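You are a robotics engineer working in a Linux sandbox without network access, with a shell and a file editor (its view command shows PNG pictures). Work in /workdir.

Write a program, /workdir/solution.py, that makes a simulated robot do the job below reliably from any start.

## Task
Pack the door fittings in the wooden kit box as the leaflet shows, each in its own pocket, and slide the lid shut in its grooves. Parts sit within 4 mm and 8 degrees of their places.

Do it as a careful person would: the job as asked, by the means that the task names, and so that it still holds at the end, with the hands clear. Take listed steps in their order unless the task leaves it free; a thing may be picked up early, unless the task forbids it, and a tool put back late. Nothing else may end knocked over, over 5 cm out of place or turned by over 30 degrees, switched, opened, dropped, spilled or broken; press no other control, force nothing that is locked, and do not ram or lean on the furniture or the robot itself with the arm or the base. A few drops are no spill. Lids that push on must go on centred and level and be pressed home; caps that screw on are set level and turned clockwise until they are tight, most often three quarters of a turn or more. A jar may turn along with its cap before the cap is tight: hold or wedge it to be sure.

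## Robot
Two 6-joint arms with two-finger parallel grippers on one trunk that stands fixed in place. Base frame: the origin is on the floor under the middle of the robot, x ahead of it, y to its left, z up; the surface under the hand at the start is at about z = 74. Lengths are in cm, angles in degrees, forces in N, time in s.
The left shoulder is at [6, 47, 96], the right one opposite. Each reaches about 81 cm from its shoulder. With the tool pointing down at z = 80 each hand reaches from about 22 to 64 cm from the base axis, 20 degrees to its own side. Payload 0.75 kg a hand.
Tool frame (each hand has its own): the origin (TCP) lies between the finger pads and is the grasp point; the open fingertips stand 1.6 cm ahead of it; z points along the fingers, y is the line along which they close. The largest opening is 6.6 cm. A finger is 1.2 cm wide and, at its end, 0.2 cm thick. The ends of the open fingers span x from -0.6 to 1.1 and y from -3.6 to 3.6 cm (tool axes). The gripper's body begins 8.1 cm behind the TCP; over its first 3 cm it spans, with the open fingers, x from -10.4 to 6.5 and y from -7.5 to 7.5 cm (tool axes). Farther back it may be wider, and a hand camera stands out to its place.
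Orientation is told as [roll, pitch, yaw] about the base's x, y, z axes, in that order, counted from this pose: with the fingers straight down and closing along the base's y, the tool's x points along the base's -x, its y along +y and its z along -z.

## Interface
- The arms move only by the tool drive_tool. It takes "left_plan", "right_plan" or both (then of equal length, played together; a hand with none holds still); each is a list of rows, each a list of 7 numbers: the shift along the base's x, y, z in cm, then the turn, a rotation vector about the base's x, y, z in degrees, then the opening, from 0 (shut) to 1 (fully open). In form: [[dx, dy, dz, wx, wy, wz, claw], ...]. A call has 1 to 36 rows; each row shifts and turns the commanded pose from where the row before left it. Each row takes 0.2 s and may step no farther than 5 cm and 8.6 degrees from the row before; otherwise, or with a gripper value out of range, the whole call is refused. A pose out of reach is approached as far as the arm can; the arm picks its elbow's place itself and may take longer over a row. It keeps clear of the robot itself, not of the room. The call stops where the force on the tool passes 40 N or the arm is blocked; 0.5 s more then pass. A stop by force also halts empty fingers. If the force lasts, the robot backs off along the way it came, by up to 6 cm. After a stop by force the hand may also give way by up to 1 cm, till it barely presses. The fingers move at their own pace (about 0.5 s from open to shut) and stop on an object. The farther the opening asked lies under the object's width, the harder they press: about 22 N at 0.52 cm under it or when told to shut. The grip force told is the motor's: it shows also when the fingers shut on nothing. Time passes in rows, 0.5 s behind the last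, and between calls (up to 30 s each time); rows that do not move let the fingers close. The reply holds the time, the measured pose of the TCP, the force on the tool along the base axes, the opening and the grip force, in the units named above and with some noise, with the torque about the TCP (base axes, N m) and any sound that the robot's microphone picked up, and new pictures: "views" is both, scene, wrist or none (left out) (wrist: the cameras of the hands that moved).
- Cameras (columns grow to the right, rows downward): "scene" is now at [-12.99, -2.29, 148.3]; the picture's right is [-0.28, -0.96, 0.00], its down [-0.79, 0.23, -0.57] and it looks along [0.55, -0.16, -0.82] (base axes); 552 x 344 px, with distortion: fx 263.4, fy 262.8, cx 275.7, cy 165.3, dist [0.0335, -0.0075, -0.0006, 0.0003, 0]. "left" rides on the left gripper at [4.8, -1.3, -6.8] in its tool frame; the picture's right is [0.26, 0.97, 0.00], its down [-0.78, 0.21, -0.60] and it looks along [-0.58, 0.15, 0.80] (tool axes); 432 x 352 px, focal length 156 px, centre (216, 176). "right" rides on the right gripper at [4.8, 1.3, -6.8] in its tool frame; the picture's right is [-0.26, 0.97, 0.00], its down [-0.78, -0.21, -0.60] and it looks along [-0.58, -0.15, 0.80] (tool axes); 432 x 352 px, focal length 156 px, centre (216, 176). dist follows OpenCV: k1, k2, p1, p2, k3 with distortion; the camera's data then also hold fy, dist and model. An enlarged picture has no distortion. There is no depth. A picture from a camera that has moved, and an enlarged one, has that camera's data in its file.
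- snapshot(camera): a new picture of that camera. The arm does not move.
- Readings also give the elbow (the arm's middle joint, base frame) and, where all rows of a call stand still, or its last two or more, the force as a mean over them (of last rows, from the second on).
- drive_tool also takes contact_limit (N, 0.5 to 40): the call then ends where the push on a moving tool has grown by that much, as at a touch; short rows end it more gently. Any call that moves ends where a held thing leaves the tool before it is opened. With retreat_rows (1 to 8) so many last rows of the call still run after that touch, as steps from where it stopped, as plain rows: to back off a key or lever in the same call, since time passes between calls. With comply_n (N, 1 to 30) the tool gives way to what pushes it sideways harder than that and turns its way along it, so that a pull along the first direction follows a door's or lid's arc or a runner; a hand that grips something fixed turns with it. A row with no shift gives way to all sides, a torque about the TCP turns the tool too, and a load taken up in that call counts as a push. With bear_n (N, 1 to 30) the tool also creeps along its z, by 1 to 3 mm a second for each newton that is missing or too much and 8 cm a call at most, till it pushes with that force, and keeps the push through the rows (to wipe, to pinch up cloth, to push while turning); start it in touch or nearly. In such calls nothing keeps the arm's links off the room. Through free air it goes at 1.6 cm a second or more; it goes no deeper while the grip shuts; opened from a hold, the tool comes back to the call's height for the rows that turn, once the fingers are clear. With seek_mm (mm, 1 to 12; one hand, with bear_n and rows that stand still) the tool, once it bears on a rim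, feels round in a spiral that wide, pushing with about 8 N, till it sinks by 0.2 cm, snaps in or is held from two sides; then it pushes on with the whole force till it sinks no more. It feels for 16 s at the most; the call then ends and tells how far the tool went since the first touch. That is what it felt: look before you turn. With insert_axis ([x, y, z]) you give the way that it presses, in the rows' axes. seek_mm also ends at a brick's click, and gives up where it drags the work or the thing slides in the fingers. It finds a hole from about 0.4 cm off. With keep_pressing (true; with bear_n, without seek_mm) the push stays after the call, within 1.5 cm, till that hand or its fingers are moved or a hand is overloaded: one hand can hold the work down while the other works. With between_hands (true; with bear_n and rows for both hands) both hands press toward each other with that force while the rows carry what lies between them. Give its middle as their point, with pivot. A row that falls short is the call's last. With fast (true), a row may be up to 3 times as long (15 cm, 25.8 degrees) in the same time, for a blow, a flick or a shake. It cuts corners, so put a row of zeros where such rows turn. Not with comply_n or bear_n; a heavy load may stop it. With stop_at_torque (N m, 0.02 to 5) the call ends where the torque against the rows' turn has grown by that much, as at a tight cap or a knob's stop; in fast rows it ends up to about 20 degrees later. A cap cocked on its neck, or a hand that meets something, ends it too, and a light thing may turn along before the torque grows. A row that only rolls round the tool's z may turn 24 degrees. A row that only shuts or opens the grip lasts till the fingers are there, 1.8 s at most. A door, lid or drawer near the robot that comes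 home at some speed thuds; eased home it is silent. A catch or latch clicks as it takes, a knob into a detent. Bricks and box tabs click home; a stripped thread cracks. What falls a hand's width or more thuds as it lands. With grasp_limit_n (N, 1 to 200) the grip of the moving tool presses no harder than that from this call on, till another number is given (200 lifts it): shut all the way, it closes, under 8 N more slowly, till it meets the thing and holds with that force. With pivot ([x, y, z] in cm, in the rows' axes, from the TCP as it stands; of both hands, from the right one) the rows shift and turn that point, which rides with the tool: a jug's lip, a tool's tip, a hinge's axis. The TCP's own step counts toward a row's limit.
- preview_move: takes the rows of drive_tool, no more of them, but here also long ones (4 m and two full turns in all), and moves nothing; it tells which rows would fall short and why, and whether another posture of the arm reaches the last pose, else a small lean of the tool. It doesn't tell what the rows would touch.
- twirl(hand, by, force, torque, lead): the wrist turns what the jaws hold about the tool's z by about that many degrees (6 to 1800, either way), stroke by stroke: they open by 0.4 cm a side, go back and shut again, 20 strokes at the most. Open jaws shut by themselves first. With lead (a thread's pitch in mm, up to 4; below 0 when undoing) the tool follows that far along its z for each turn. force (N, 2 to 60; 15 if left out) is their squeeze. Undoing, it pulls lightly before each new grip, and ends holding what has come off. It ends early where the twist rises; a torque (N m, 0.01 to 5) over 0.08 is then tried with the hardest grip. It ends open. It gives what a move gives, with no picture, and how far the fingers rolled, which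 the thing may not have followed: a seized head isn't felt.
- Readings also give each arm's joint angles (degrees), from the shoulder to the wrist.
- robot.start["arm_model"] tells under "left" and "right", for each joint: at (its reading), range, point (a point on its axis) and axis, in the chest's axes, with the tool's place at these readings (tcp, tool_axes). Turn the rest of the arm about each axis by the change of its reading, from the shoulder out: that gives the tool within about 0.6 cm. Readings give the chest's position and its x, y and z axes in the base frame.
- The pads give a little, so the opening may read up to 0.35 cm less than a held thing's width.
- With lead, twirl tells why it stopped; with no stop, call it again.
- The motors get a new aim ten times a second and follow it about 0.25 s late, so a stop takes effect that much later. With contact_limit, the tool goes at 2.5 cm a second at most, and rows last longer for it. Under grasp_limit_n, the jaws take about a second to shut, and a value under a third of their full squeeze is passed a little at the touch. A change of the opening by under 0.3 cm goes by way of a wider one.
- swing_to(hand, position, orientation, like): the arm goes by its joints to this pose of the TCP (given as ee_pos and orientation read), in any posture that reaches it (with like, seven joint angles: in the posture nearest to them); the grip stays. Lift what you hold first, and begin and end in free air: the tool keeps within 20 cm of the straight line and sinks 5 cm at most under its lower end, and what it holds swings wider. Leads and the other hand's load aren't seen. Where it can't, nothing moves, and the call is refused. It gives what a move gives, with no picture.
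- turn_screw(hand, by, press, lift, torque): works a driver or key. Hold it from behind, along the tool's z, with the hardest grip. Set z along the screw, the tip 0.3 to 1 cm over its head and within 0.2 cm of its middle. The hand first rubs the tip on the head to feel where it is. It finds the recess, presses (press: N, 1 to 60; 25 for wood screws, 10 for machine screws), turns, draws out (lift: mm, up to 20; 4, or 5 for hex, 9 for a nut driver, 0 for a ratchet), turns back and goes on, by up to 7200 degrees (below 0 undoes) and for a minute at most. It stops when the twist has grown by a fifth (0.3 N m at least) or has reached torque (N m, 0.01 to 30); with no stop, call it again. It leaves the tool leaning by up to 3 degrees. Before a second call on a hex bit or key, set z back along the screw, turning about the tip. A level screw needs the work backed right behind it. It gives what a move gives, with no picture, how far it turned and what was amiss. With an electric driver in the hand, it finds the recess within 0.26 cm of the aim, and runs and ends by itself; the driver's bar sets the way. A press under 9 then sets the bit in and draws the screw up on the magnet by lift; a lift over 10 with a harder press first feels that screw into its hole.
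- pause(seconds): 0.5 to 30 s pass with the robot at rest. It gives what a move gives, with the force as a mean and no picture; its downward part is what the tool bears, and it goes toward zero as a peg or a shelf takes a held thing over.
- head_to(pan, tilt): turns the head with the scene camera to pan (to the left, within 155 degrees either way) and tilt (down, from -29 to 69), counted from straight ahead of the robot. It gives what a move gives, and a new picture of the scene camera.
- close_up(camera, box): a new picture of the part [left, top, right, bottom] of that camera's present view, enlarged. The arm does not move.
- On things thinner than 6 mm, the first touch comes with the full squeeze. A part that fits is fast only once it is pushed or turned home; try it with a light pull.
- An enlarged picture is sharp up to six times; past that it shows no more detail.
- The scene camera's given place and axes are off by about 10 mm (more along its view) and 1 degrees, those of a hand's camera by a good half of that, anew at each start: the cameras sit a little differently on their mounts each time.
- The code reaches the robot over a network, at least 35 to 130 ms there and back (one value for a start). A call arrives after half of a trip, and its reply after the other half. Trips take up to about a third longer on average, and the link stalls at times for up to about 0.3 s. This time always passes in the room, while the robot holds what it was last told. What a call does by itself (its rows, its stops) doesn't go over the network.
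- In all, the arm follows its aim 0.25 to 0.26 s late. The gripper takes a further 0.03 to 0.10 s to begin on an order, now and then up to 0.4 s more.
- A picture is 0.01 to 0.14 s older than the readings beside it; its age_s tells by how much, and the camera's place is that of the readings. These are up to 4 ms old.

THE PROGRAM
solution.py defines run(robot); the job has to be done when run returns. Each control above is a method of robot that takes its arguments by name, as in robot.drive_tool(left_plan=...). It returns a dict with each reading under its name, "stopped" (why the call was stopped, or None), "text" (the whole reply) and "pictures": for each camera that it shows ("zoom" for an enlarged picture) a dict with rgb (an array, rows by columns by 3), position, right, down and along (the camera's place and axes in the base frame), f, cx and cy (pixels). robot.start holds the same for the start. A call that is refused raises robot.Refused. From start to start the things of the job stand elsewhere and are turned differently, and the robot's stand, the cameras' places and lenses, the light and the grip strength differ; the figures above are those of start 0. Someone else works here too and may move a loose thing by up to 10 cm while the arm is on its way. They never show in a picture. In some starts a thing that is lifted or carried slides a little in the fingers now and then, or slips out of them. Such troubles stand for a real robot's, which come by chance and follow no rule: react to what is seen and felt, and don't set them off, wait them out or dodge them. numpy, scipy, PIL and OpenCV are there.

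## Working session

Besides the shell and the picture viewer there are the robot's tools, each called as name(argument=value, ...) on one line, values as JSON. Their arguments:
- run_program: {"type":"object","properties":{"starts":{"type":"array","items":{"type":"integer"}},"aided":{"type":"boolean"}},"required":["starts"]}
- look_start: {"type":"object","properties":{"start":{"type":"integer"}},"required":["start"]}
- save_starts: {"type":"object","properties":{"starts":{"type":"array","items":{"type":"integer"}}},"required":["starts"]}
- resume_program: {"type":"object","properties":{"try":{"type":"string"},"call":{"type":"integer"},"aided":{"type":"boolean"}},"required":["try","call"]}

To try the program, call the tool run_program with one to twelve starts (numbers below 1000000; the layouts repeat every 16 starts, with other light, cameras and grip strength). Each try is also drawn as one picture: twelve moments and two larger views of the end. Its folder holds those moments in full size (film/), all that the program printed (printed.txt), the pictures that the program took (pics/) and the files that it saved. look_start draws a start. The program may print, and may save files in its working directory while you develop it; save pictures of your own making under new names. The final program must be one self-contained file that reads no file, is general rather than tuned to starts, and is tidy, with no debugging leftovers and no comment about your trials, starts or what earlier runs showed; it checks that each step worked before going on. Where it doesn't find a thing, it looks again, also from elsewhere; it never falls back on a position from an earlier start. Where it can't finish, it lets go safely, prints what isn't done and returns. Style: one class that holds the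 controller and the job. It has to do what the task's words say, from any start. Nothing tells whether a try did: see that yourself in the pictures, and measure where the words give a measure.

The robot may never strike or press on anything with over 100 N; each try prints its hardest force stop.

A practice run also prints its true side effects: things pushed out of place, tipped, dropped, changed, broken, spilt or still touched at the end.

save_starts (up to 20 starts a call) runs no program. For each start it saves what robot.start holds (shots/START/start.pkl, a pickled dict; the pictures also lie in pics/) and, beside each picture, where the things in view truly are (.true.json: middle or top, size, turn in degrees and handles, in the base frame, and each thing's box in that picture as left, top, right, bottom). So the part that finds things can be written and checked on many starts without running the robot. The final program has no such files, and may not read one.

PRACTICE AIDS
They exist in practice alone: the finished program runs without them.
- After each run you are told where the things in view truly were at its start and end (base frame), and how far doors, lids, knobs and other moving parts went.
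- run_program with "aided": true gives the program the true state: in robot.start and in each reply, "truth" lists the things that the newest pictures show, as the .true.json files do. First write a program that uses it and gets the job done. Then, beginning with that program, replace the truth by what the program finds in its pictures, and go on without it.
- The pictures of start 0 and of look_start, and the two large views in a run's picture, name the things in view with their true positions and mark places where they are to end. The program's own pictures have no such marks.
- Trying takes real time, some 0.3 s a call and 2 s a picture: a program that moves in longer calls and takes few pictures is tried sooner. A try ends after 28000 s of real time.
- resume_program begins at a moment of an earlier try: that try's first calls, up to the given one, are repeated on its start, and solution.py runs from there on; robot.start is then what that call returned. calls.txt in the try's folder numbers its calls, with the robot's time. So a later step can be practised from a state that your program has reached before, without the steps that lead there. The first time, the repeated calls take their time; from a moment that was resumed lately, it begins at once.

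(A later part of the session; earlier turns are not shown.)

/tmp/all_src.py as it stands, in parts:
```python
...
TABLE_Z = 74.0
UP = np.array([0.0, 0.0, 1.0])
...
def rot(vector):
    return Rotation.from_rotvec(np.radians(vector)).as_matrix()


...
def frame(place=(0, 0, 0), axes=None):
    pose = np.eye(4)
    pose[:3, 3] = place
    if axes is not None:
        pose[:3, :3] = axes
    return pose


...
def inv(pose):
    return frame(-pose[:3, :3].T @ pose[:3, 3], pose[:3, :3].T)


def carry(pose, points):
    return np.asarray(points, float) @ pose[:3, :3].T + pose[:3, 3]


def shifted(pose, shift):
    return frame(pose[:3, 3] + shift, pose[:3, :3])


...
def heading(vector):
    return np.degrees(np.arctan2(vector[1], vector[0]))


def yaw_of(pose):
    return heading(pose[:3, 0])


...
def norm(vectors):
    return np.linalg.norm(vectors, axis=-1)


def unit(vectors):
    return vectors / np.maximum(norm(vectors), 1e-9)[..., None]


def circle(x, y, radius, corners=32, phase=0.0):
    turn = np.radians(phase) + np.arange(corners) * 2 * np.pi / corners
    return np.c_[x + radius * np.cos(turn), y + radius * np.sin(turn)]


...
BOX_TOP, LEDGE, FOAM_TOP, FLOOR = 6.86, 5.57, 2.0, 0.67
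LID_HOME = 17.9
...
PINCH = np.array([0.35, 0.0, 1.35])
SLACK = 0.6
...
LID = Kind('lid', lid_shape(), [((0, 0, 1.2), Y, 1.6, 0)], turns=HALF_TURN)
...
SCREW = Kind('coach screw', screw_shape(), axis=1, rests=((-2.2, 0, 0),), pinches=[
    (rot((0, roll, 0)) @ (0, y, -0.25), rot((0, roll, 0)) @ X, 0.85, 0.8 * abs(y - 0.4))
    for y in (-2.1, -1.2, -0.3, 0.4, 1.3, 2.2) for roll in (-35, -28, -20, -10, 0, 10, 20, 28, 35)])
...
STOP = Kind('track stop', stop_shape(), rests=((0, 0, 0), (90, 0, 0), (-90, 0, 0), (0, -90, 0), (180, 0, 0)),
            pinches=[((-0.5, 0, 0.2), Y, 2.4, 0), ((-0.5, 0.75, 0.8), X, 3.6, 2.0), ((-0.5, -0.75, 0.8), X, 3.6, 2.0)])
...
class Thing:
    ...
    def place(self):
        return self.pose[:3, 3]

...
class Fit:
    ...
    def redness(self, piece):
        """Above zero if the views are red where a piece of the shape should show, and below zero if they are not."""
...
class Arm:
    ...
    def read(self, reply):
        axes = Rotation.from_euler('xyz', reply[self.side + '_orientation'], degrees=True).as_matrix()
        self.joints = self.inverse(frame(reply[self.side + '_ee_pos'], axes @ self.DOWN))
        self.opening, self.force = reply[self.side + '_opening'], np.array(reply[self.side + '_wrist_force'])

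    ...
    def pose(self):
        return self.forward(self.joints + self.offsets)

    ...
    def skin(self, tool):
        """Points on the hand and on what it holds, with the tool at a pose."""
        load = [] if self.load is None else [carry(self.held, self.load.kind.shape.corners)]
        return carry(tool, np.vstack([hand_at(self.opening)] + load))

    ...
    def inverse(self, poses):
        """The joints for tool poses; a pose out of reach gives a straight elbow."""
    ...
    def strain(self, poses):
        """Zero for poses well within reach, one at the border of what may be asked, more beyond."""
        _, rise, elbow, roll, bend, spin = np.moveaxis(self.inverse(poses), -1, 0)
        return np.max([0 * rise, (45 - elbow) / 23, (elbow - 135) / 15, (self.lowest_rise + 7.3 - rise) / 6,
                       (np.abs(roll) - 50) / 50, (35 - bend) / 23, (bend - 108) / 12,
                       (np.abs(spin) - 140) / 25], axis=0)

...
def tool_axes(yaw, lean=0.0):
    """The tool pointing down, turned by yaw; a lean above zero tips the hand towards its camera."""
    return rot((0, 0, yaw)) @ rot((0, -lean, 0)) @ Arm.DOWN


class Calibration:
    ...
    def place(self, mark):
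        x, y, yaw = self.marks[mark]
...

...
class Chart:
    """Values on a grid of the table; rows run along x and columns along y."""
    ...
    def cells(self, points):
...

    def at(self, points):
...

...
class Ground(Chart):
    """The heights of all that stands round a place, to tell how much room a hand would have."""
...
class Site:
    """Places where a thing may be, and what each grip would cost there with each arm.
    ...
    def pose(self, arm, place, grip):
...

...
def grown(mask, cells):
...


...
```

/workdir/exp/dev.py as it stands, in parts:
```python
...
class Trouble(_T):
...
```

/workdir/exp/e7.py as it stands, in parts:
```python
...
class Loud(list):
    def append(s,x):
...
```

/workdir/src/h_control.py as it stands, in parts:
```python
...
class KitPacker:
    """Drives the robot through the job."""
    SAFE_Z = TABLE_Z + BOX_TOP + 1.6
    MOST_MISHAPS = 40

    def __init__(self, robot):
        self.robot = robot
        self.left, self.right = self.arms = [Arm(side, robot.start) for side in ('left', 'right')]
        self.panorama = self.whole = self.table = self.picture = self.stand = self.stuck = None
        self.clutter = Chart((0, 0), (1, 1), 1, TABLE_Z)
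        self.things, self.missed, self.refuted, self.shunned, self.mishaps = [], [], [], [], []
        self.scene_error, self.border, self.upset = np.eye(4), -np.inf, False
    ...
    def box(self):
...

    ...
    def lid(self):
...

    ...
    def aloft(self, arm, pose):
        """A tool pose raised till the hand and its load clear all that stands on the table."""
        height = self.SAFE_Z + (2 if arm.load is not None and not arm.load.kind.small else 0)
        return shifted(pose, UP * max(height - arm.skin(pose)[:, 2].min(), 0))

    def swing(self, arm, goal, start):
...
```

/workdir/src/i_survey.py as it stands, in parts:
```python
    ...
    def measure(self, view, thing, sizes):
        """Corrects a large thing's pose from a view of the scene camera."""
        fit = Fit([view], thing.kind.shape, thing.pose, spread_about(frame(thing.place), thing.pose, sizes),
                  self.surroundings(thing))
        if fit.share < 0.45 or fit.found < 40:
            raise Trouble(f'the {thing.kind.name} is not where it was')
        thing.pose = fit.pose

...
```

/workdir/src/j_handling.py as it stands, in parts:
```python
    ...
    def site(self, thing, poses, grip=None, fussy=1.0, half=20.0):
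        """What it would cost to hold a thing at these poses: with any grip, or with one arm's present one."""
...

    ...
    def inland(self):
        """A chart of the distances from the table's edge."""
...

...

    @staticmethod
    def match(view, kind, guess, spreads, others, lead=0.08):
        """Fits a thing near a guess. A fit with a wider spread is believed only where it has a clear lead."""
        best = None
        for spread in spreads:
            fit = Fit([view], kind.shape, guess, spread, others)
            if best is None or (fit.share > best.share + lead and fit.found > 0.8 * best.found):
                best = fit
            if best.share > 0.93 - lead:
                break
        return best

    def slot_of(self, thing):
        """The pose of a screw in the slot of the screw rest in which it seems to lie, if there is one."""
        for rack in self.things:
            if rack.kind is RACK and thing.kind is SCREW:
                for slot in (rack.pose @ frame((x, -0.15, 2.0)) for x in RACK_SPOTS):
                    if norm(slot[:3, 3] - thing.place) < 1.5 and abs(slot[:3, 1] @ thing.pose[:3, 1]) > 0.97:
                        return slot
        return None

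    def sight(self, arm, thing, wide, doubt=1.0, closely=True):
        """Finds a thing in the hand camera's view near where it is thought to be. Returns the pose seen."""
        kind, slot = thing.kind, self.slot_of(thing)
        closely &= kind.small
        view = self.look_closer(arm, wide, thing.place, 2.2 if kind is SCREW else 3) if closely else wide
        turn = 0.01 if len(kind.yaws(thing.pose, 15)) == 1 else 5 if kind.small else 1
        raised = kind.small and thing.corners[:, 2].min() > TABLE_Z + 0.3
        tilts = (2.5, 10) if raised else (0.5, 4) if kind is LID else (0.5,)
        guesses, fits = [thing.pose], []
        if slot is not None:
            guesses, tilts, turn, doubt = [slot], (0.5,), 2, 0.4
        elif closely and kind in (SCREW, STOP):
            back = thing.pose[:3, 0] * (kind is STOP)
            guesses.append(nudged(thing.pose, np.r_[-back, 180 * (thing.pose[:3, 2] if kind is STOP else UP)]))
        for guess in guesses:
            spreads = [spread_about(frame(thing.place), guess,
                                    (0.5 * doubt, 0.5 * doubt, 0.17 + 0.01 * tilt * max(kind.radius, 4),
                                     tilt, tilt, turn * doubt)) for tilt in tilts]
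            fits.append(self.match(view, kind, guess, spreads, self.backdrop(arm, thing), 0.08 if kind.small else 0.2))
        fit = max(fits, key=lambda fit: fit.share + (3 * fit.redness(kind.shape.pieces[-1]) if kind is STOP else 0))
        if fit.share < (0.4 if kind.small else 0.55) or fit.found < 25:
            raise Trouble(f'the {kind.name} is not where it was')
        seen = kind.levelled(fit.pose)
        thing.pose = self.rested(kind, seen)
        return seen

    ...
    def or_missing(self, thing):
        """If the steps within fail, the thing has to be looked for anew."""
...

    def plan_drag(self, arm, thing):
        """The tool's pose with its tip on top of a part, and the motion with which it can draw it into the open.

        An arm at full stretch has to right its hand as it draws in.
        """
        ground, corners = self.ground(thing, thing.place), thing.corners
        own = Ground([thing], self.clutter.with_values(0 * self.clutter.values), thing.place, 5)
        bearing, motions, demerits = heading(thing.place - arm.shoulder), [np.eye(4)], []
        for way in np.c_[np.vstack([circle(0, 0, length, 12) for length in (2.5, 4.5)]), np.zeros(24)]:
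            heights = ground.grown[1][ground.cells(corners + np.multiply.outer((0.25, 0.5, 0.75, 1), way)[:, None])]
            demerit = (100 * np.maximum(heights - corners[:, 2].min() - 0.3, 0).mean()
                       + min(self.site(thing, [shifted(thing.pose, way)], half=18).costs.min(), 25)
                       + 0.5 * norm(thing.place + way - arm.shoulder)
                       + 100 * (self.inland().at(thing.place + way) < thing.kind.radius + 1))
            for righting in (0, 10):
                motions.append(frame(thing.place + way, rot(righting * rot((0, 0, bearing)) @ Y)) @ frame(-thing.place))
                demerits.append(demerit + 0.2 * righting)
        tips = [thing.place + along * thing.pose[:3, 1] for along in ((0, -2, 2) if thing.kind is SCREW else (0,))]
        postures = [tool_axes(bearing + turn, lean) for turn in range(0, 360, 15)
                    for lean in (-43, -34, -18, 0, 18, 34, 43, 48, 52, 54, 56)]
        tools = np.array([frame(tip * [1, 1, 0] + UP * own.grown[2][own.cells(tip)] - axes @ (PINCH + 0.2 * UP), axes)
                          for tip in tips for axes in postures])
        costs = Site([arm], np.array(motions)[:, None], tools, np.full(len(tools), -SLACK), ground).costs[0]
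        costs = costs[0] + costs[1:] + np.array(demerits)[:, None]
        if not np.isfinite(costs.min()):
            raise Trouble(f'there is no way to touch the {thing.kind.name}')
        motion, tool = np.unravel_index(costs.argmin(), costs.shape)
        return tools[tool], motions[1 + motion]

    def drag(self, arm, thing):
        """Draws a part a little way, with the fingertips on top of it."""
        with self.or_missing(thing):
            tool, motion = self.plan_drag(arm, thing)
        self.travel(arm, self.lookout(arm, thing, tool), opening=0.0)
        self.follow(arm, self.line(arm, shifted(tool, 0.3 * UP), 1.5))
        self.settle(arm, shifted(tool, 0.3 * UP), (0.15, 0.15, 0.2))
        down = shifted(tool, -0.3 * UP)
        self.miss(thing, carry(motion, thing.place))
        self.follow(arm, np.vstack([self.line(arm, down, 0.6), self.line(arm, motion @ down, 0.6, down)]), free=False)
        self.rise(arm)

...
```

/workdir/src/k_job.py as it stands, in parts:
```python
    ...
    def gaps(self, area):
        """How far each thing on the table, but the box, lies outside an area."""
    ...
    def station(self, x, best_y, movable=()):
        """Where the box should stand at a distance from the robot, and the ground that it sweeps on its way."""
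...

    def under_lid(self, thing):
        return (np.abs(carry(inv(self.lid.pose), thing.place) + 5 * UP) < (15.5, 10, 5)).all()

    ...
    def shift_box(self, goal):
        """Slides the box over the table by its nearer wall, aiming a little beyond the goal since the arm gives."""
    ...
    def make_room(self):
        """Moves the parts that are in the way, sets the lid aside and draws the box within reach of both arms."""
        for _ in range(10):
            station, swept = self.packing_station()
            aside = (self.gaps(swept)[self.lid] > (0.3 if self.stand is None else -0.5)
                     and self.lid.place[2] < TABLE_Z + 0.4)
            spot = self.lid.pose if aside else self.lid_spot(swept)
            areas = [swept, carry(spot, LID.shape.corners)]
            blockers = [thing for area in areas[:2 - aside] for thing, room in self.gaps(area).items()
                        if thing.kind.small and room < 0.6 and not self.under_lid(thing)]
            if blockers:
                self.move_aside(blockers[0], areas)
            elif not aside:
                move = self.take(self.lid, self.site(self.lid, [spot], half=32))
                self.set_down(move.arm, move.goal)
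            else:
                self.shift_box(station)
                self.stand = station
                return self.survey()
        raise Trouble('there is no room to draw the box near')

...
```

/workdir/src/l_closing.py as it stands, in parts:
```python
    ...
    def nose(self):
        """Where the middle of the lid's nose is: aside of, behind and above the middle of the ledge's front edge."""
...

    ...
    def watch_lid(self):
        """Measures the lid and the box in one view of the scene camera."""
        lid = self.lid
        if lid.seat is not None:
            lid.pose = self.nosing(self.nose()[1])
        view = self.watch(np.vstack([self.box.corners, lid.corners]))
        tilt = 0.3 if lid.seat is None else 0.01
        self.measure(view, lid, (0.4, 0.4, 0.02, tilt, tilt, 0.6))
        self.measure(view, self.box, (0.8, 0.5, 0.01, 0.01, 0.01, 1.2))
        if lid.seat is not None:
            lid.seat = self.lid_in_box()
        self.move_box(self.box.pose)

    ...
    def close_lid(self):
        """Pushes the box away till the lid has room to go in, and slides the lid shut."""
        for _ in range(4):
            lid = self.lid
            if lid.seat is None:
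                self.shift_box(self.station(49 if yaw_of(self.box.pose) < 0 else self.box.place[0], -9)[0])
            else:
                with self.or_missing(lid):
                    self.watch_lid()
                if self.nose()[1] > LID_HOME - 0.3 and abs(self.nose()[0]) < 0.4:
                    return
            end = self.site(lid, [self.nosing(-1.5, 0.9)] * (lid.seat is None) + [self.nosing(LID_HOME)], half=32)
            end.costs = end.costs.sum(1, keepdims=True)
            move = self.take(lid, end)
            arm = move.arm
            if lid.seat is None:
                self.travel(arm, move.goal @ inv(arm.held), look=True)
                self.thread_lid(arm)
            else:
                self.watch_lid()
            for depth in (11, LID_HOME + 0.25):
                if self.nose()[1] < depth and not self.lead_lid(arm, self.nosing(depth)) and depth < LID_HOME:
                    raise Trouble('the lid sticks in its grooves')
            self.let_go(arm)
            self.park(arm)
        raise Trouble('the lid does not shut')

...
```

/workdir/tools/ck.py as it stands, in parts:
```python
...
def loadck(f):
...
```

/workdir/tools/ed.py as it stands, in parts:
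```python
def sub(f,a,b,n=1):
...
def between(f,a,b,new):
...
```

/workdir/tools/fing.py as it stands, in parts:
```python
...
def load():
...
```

```bash
cd /workdir && sed -n '/^\[150 /,/^\[225 /p' runs/034_start74/out.txt | grep -vE 'search .* lacking 0|settle|CK|recover|sits|sink' | cut -c1-250 | head -44; python3 tools/tr.py 034_start74 box | head -5
```

```text
[150 434]   STOP stopped in row 18 (left hand): the held thing left the tool; the commanded pose is now the measured one
[150 434] TROUBLE stopped in row 18 (left hand): the held thing left the tool; the commanded pose is now the measured one in ['insert', 'insert', 'travel', 'follow']
[159 446] stock screw:0.5 spacer:0.2 disc:0.2 disc:0.2 stop:0.2 stop:0.2 spacer:0.4 spacer:0.3 guide:0.2 spacer:0.4 lid:0.5 pot:5.1[ 31.43 -11.99  76.3 ] screw:0.2 box:0.2 lacking []
[161 465]     fit 161_493_pot 0.07 13 [ 0.91 -1.02  0.07  0.03  0.01 -0.  ]
[161 465] TROUBLE the wax pot is not where it was in ['move_aside', 'take', 'examine', 'sight']
[170 482] stock screw:0.5 spacer:0.2 disc:0.2 disc:0.2 stop:0.2 stop:0.2 spacer:0.4 spacer:0.3 guide:0.2 spacer:0.4 lid:0.5 screw:0.2 box:0.2 pot:0.1 lacking []
[172 494]     fit 172_517_screw 0.52 32 [-0.23 -0.   -0.09  0.02  0.31  0.33]
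[172 494]     fit 172_518_screw 0.62 40 [-0.    0.01 -0.2  -1.52  4.55 -0.02]
[172 494]     fit 172_519_screw 0.82 18 [-0.06 -0.   -0.07  0.05  0.3   1.99]
[172 494]     fit 172_520_screw 0.63 51 [-0.2  -0.05  0.16 -2.21 -1.7   0.61]
[172 494] TROUBLE the coach screw is not where it was in ['move_aside', 'take', 'examine', 'sight']
[181 506] stock screw:0.5 spacer:0.2 disc:0.2 disc:0.2 stop:0.2 stop:0.2 spacer:0.4 spacer:0.3 guide:0.2 spacer:0.4 lid:0.5 box:0.2 pot:0.1 screw:1.6[33.13 14.92 74.59] lacking []
[183 519]     fit 183_536_pot 0.76 74 [-0.   -0.03  0.11 -0.02  0.13  0.  ]
[185 523]   grip wax pot at [ 32.25 -16.9   76.3 ] right cost 0.8 tilt 9 final True op 4.4->2.95 held-plan [ 0.17  0.   -0.01  0.    0.18  0.  ]
[187 527]     fit 187_537_pot 0.68 94 [ 0.01 -0.04 -0.03  0.06  0.03 -0.02]
[187 527]     fit 187_538_pot 0.72 109 [ 0.02 -0.04 -0.03  0.01 -0.1   1.75]
[190 532]   set_down [ 52.12 -32.88  76.3 ] -15
[190 532] TROUBLE there is no way to grip the coach screw in ['make_room', 'make_room', 'move_aside', 'take']
[195 548]     fit 195_539_screw 0.62 68 [ 0.79  0.05 -0.08  0.01  0.05  0.98]
[195 548]     fit 195_540_screw 0.53 52 [0.91 0.06 0.03 0.   0.01 1.71]
[195 548] TROUBLE there is no way to touch the coach screw in ['g', 'drag', 'g', 'plan_drag']
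[204 560] stock screw:0.5 spacer:0.2 disc:0.2 disc:0.2 stop:0.2 stop:0.2 spacer:0.4 spacer:0.3 guide:0.2 spacer:0.4 lid:0.6 box:0.2 pot:0.1 screw:3.2[30.63 15.21 74.59] lacking []
[204 560] TROUBLE there is no way to grip the coach screw in ['make_room', 'make_room', 'move_aside', 'take']
[208 573]     fit 208_557_screw 0.45 42 [ 1.31 -0.43  0.01 -0.   -0.   -3.58]
[208 573]     fit 208_558_screw 0.44 40 [ 0.55 -0.46  0.02 -0.01 -0.01 -3.78]
[208 573] TROUBLE there is no way to touch the coach screw in ['g', 'drag', 'g', 'plan_drag']
[217 585] stock screw:0.5 spacer:0.2 disc:0.2 disc:0.2 stop:0.2 stop:0.2 spacer:0.4 spacer:0.3 guide:0.2 spacer:0.4 lid:0.6 box:0.2 pot:0.1 screw:0.2 lacking []
[219 597]     fit 219_576_screw 0.88 129 [-0.03 -0.03  0.07 -0.01  0.04 -0.09]
[219 597]     fit 219_577_screw 0.36 51 [-0.11 -0.1   0.01 -0.    0.01  0.97]
[221 602]   grip coach screw at [33.39 16.48 74.59] left cost 5.3 tilt 23 final True op 1.6->0.77 held-plan [0.03 0.   0.24 0.   0.41 0.  ]
[223 605]     fit 223_578_screw 0.89 106 [ 0.1  -0.01 -0.    0.03  0.73  0.  ]
[226 610]   set_down [43.38 22.62 74.59] -90
[227 615]     fit 227_579_box 0.94 780 [-0.08  0.04  0.12 -0.02 -0.   -0.03]
[229 619]   grip box at [35.76 -0.01 74.  ] left cost 0.5 tilt 0 final True op 2.6->0.86 held-plan [-0.17  0.   -0.08  0.   -0.19  0.  ]
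[233 625]     fit 233_580_box 0.93 784 [ 0.01  0.06  0.16 -0.02 -0.04  0.47]
[240 642]     fit 240_596_rest 0.98 286 [ 0.27  0.01 -0.15  0.14 -0.16 -0.38]
[241 642]     fit 241_597_screw 0.87 166 [-0.04 -0.08  0.08 -0.02  0.28  0.15]
[241 642]     fit 241_598_screw 0.46 77 [ 0.3  -0.1  -0.05  0.01  0.    0.73]
[243 646]   grip coach screw at [43.2  22.55 74.59] left cost 0.4 tilt 2 final True op 2.5->0.79 held-plan [ 0.02  0.   -0.1   0.    0.27  0.  ]
[244 650]     fit 244_599_box 0.95 802 [ 0.02  0.01  0.13 -0.06  0.04 -0.03]
[245 650]     fit 245_600_screw 0.86 118 [-0.   -0.02  0.04  0.04  0.4   0.12]
[246 653]     fit 246_601_box 0.94 420 [-0.02 -0.03  0.08  0.14  0.16  0.06]
[247 653]     fit 247_602_screw 0.84 125 [ 0.    0.01 -0.    0.    0.13 -0.01]
[247 653]     fit 247_603_screw 0.81 117 [ 0.17 -0.   -0.06  0.18  1.66  0.07]
1 drive_tool [59.6, 6.9, 77.4] -96.0 0 | left [20.04, 47.99, 105.91] 6.6 [8.9, -1.1, 5.9]
80 drive_tool [35.0, 6.0, 77.4] -90.0 0 | left [25.77, 6.03, 79.74] 0.86 [8.2, -13.2, -2.7]
134 drive_tool [35.6, 5.2, 77.4] -91.0 0 | left [32.33, 13.61, 77.57] 0.79 [7.8, -9.0, -4.0]
150 drive_tool [36.0, -0.2, 77.4] -86.0 0 | left [33.41, 14.17, 83.16] 0.0 [9.2, -12.0, -3.9]
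230 drive_tool [34.7, 2.1, 77.4] -94.0 0 | left [25.44, 2.13, 79.54] 0.86 [6.8, -17.6, -0.8]
```

```bash
cd /workdir && python3 - <<'E'
exec(open('/workdir/tools/ed.py').read())
between('src/j_handling.py','    def plan_drag(self','    def drag(self','''    @staticmethod
    def touches(thing):
        """Points at which a fingertip can take hold of a part, each with the side that it lies on.

        One is on top. A screw's shank is round, so the tip does better beside it.
        """
        own = Ground([thing], Chart((0, 0), (1, 1), 1, 0), thing.place, 5)
        points = [thing.place + along * thing.pose[:3, 1] for along in ((0, -2, 2) if thing.kind is SCREW else (0,))]
        sides = [thing.pose[:3, 0], -thing.pose[:3, 0]] if thing.kind is SCREW else []
        return ([(np.r_[point[:2], own.grown[2][own.cells(point)]], np.zeros(3)) for point in points]
                + [(point + 0.75 * side + 0.25 * UP, side) for point in points for side in sides])

    def plan_drag(self, arm, thing):
        """The tool's pose with its tip at a part, and the motion with which it can draw the part into the open.

        An arm at full stretch has to right its hand as it draws in.
        """
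        ground, corners, bearing = self.ground(thing, thing.place), thing.corners, heading(thing.place - arm.shoulder)
        postures = [tool_axes(bearing + turn, lean) for turn in range(0, 360, 15)
                    for lean in (-43, -34, -18, 0, 18, 34, 43, 48, 52, 54, 56)]
        tools, sides = map(np.array, zip(*[(frame(point - axes @ (PINCH + 0.2 * UP), axes), side)
                                           for point, side in self.touches(thing) for axes in postures]))
        motions, demerits = [np.eye(4)], []
        for way in np.c_[np.vstack([circle(0, 0, length, 12) for length in (2.5, 4.5)]), np.zeros(24)]:
            heights = ground.grown[1][ground.cells(corners + np.multiply.outer((0.25, 0.5, 0.75, 1), way)[:, None])]
            demerit = (100 * np.maximum(heights - corners[:, 2].min() - 0.3, 0).mean()
                       + min(self.site(thing, [shifted(thing.pose, way)], half=18).costs.min(), 25)
                       + 0.5 * norm(thing.place + way - arm.shoulder)
                       + 100 * (self.inland().at(thing.place + way) < thing.kind.radius + 1)
                       + np.where(sides @ way > 0, np.inf, 8 * sides @ unit(way)))
            for righting in (0, 10):
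                motions.append(frame(thing.place + way, rot(righting * rot((0, 0, bearing)) @ Y)) @ frame(-thing.place))
                demerits.append(demerit + 0.2 * righting)
        costs = Site([arm], np.array(motions)[:, None], tools, np.full(len(tools), -SLACK), ground).costs[0]
        costs = costs[0] + costs[1:] + demerits
        if not np.isfinite(costs.min()):
            raise Trouble(f'there is no way to touch the {thing.kind.name}')
        motion, tool = np.unravel_index(costs.argmin(), costs.shape)
        return tools[tool], motions[1 + motion]

''')
sub('src/j_handling.py','"""Draws a part a little way, with the fingertips on top of it."""','"""Draws a part a little way with the fingertips."""')
sub('src/j_handling.py','''        fit = max(fits, key=lambda fit: fit.share + (3 * fit.redness(kind.shape.pieces[-1]) if kind is STOP else 0))
''','''        fit = max(fits, key=lambda fit: fit.share * (fit.found >= 25)
                  + (3 * fit.redness(kind.shape.pieces[-1]) if kind is STOP else 0))
''')
sub('src/h_control.py','''        height = self.SAFE_Z + (2 if arm.load is not None and not arm.load.kind.small else 0)
        return shifted(pose, UP * max(height - arm.skin(pose)[:, 2].min(), 0))
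''','''        tops = [thing.corners[:, 2].max() for thing in self.things if thing.kind is LID and thing is not arm.load]
        height = max(tops + [TABLE_Z + BOX_TOP]) + (1.6 if arm.load is None or arm.load.kind.small else 3.6)
        return shifted(pose, UP * max(height - arm.skin(pose)[:, 2].min(), 0))
''')
sub('src/h_control.py',"    SAFE_Z = TABLE_Z + BOX_TOP + 1.6\n","")
sub('src/i_survey.py',"        if fit.share < 0.45 or fit.found < 40:","        if fit.share < 0.45 or fit.found < (12 if fit.share > 0.8 else 40):")
sub('src/l_closing.py','''            if lid.seat is None:
                self.shift_box(self.station(49 if yaw_of(self.box.pose) < 0 else self.box.place[0], -9)[0])
            else:
                with self.or_missing(lid):
                    self.watch_lid()
                if self.nose()[1] > LID_HOME - 0.3 and abs(self.nose()[0]) < 0.4:
                    return
''','''            if lid.seat is not None:
                with self.or_missing(lid):
                    self.watch_lid()
                if self.nose()[1] > LID_HOME - 0.3 and abs(self.nose()[0]) < 0.4:
                    return
            elif not self.lid_propped():
                self.shift_box(self.station(49 if yaw_of(self.box.pose) < 0 else self.box.place[0], -9)[0])
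''')
sub('src/k_job.py','''            aside = (self.gaps(swept)[self.lid] > (0.3 if self.stand is None else -0.5)
                     and self.lid.place[2] < TABLE_Z + 0.4)
''','''            aside = self.gaps(swept)[self.lid] > (0.3 if self.stand is None else -0.5) and not self.lid_propped()
''')
sub('src/k_job.py','''    def under_lid(self, thing):
''','''    def lid_propped(self):
        return self.lid.place[2] > TABLE_Z + 0.4

    def under_lid(self, thing):
''')
E
grep -n SAFE_Z src/*.py exp/dev.py exp/e7.py; cat > /tmp/t1.py <<'E'
import sys; sys.argv=sys.argv[:1]
exec(open('/workdir/tools/ck.py').read())
np.set_printoptions(precision=1,suppress=True)
import time
for c in (141,168,200,232,247):
    k=loadck(f'runs/034_start60/dbg/ck{c}.pkl')
    th=[t for t in k.things if t.kind is SCREW and t.seat is None and t.place[0]>60][0]
    arm=k.left; t=time.time()
    try: tool,m=k.plan_drag(arm,th)
    except Trouble as e: print(e,th.place); continue
    print(th.place,int(yaw_of(th.pose)),'tip',carry(inv(th.pose)@tool,PINCH+.2*UP),'way',carry(m,th.place)-th.place,'%.2f'%arm.strain(tool),arm.inverse(tool),'%.1f'%(time.time()-t))
E
python3 /tmp/t1.py
```

```text
[67.8 11.8 74.6] -47 tip [ 0.8 -2.   0.2] way [-3.9 -2.2  0. ] 0.67 [-35.5  12.1  34.7  29.4  29.6 -41.7] 1.5
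[67.4 10.4 74.6] -40 tip [ 0.7 -2.   0.2] way [-2.5  0.   0. ] 0.63 [-32.9  12.4  35.2   3.5  24.2  -4.7] 1.2
[67.5  9.4 74.6] -32 tip [ 0.  -2.   0.4] way [-3.9 -2.2  0. ] 0.64 [-33.5  12.3  34.7   3.2  24.7  -4.4] 1.1
[67.8  9.1 74.6] -30 tip [ 0.  -0.   0.4] way [-3.9 -2.2  0. ] 0.90 [-31.5  10.8  31.8   0.   26.   -0. ] 1.1
[67.9  9.1 74.6] -29 tip [ 0.  -0.   0.4] way [-3.9 -2.2  0. ] 0.94 [-31.5  10.5  31.2   0.   26.3  -0. ] 1.1
```

```bash
cd /workdir; wc -l src/*.py; awk 'length>120' src/*.py; cat dev.json; ls runs | tail -20
```

```text
   132 src/a_geometry.py
   122 src/b_shapes.py
   227 src/c_things.py
   231 src/d_vision.py
   182 src/e_arm.py
   114 src/f_planning.py
   278 src/g_finding.py
   184 src/h_control.py
   142 src/i_survey.py
   423 src/j_handling.py
   289 src/k_job.py
   108 src/l_closing.py
     8 src/z_run.py
  2440 total
{"drop":{"lid":2,"close":1,"part":1}}
031_start47
031_start50
031_start54
032_start48
032_start49
032_start51
032_start52
032_start53
032_start57
032_start58
032_start59
033_start58
034_start55
034_start60
034_start61
034_start62
034_start65
034_start70
034_start73
034_start74
```

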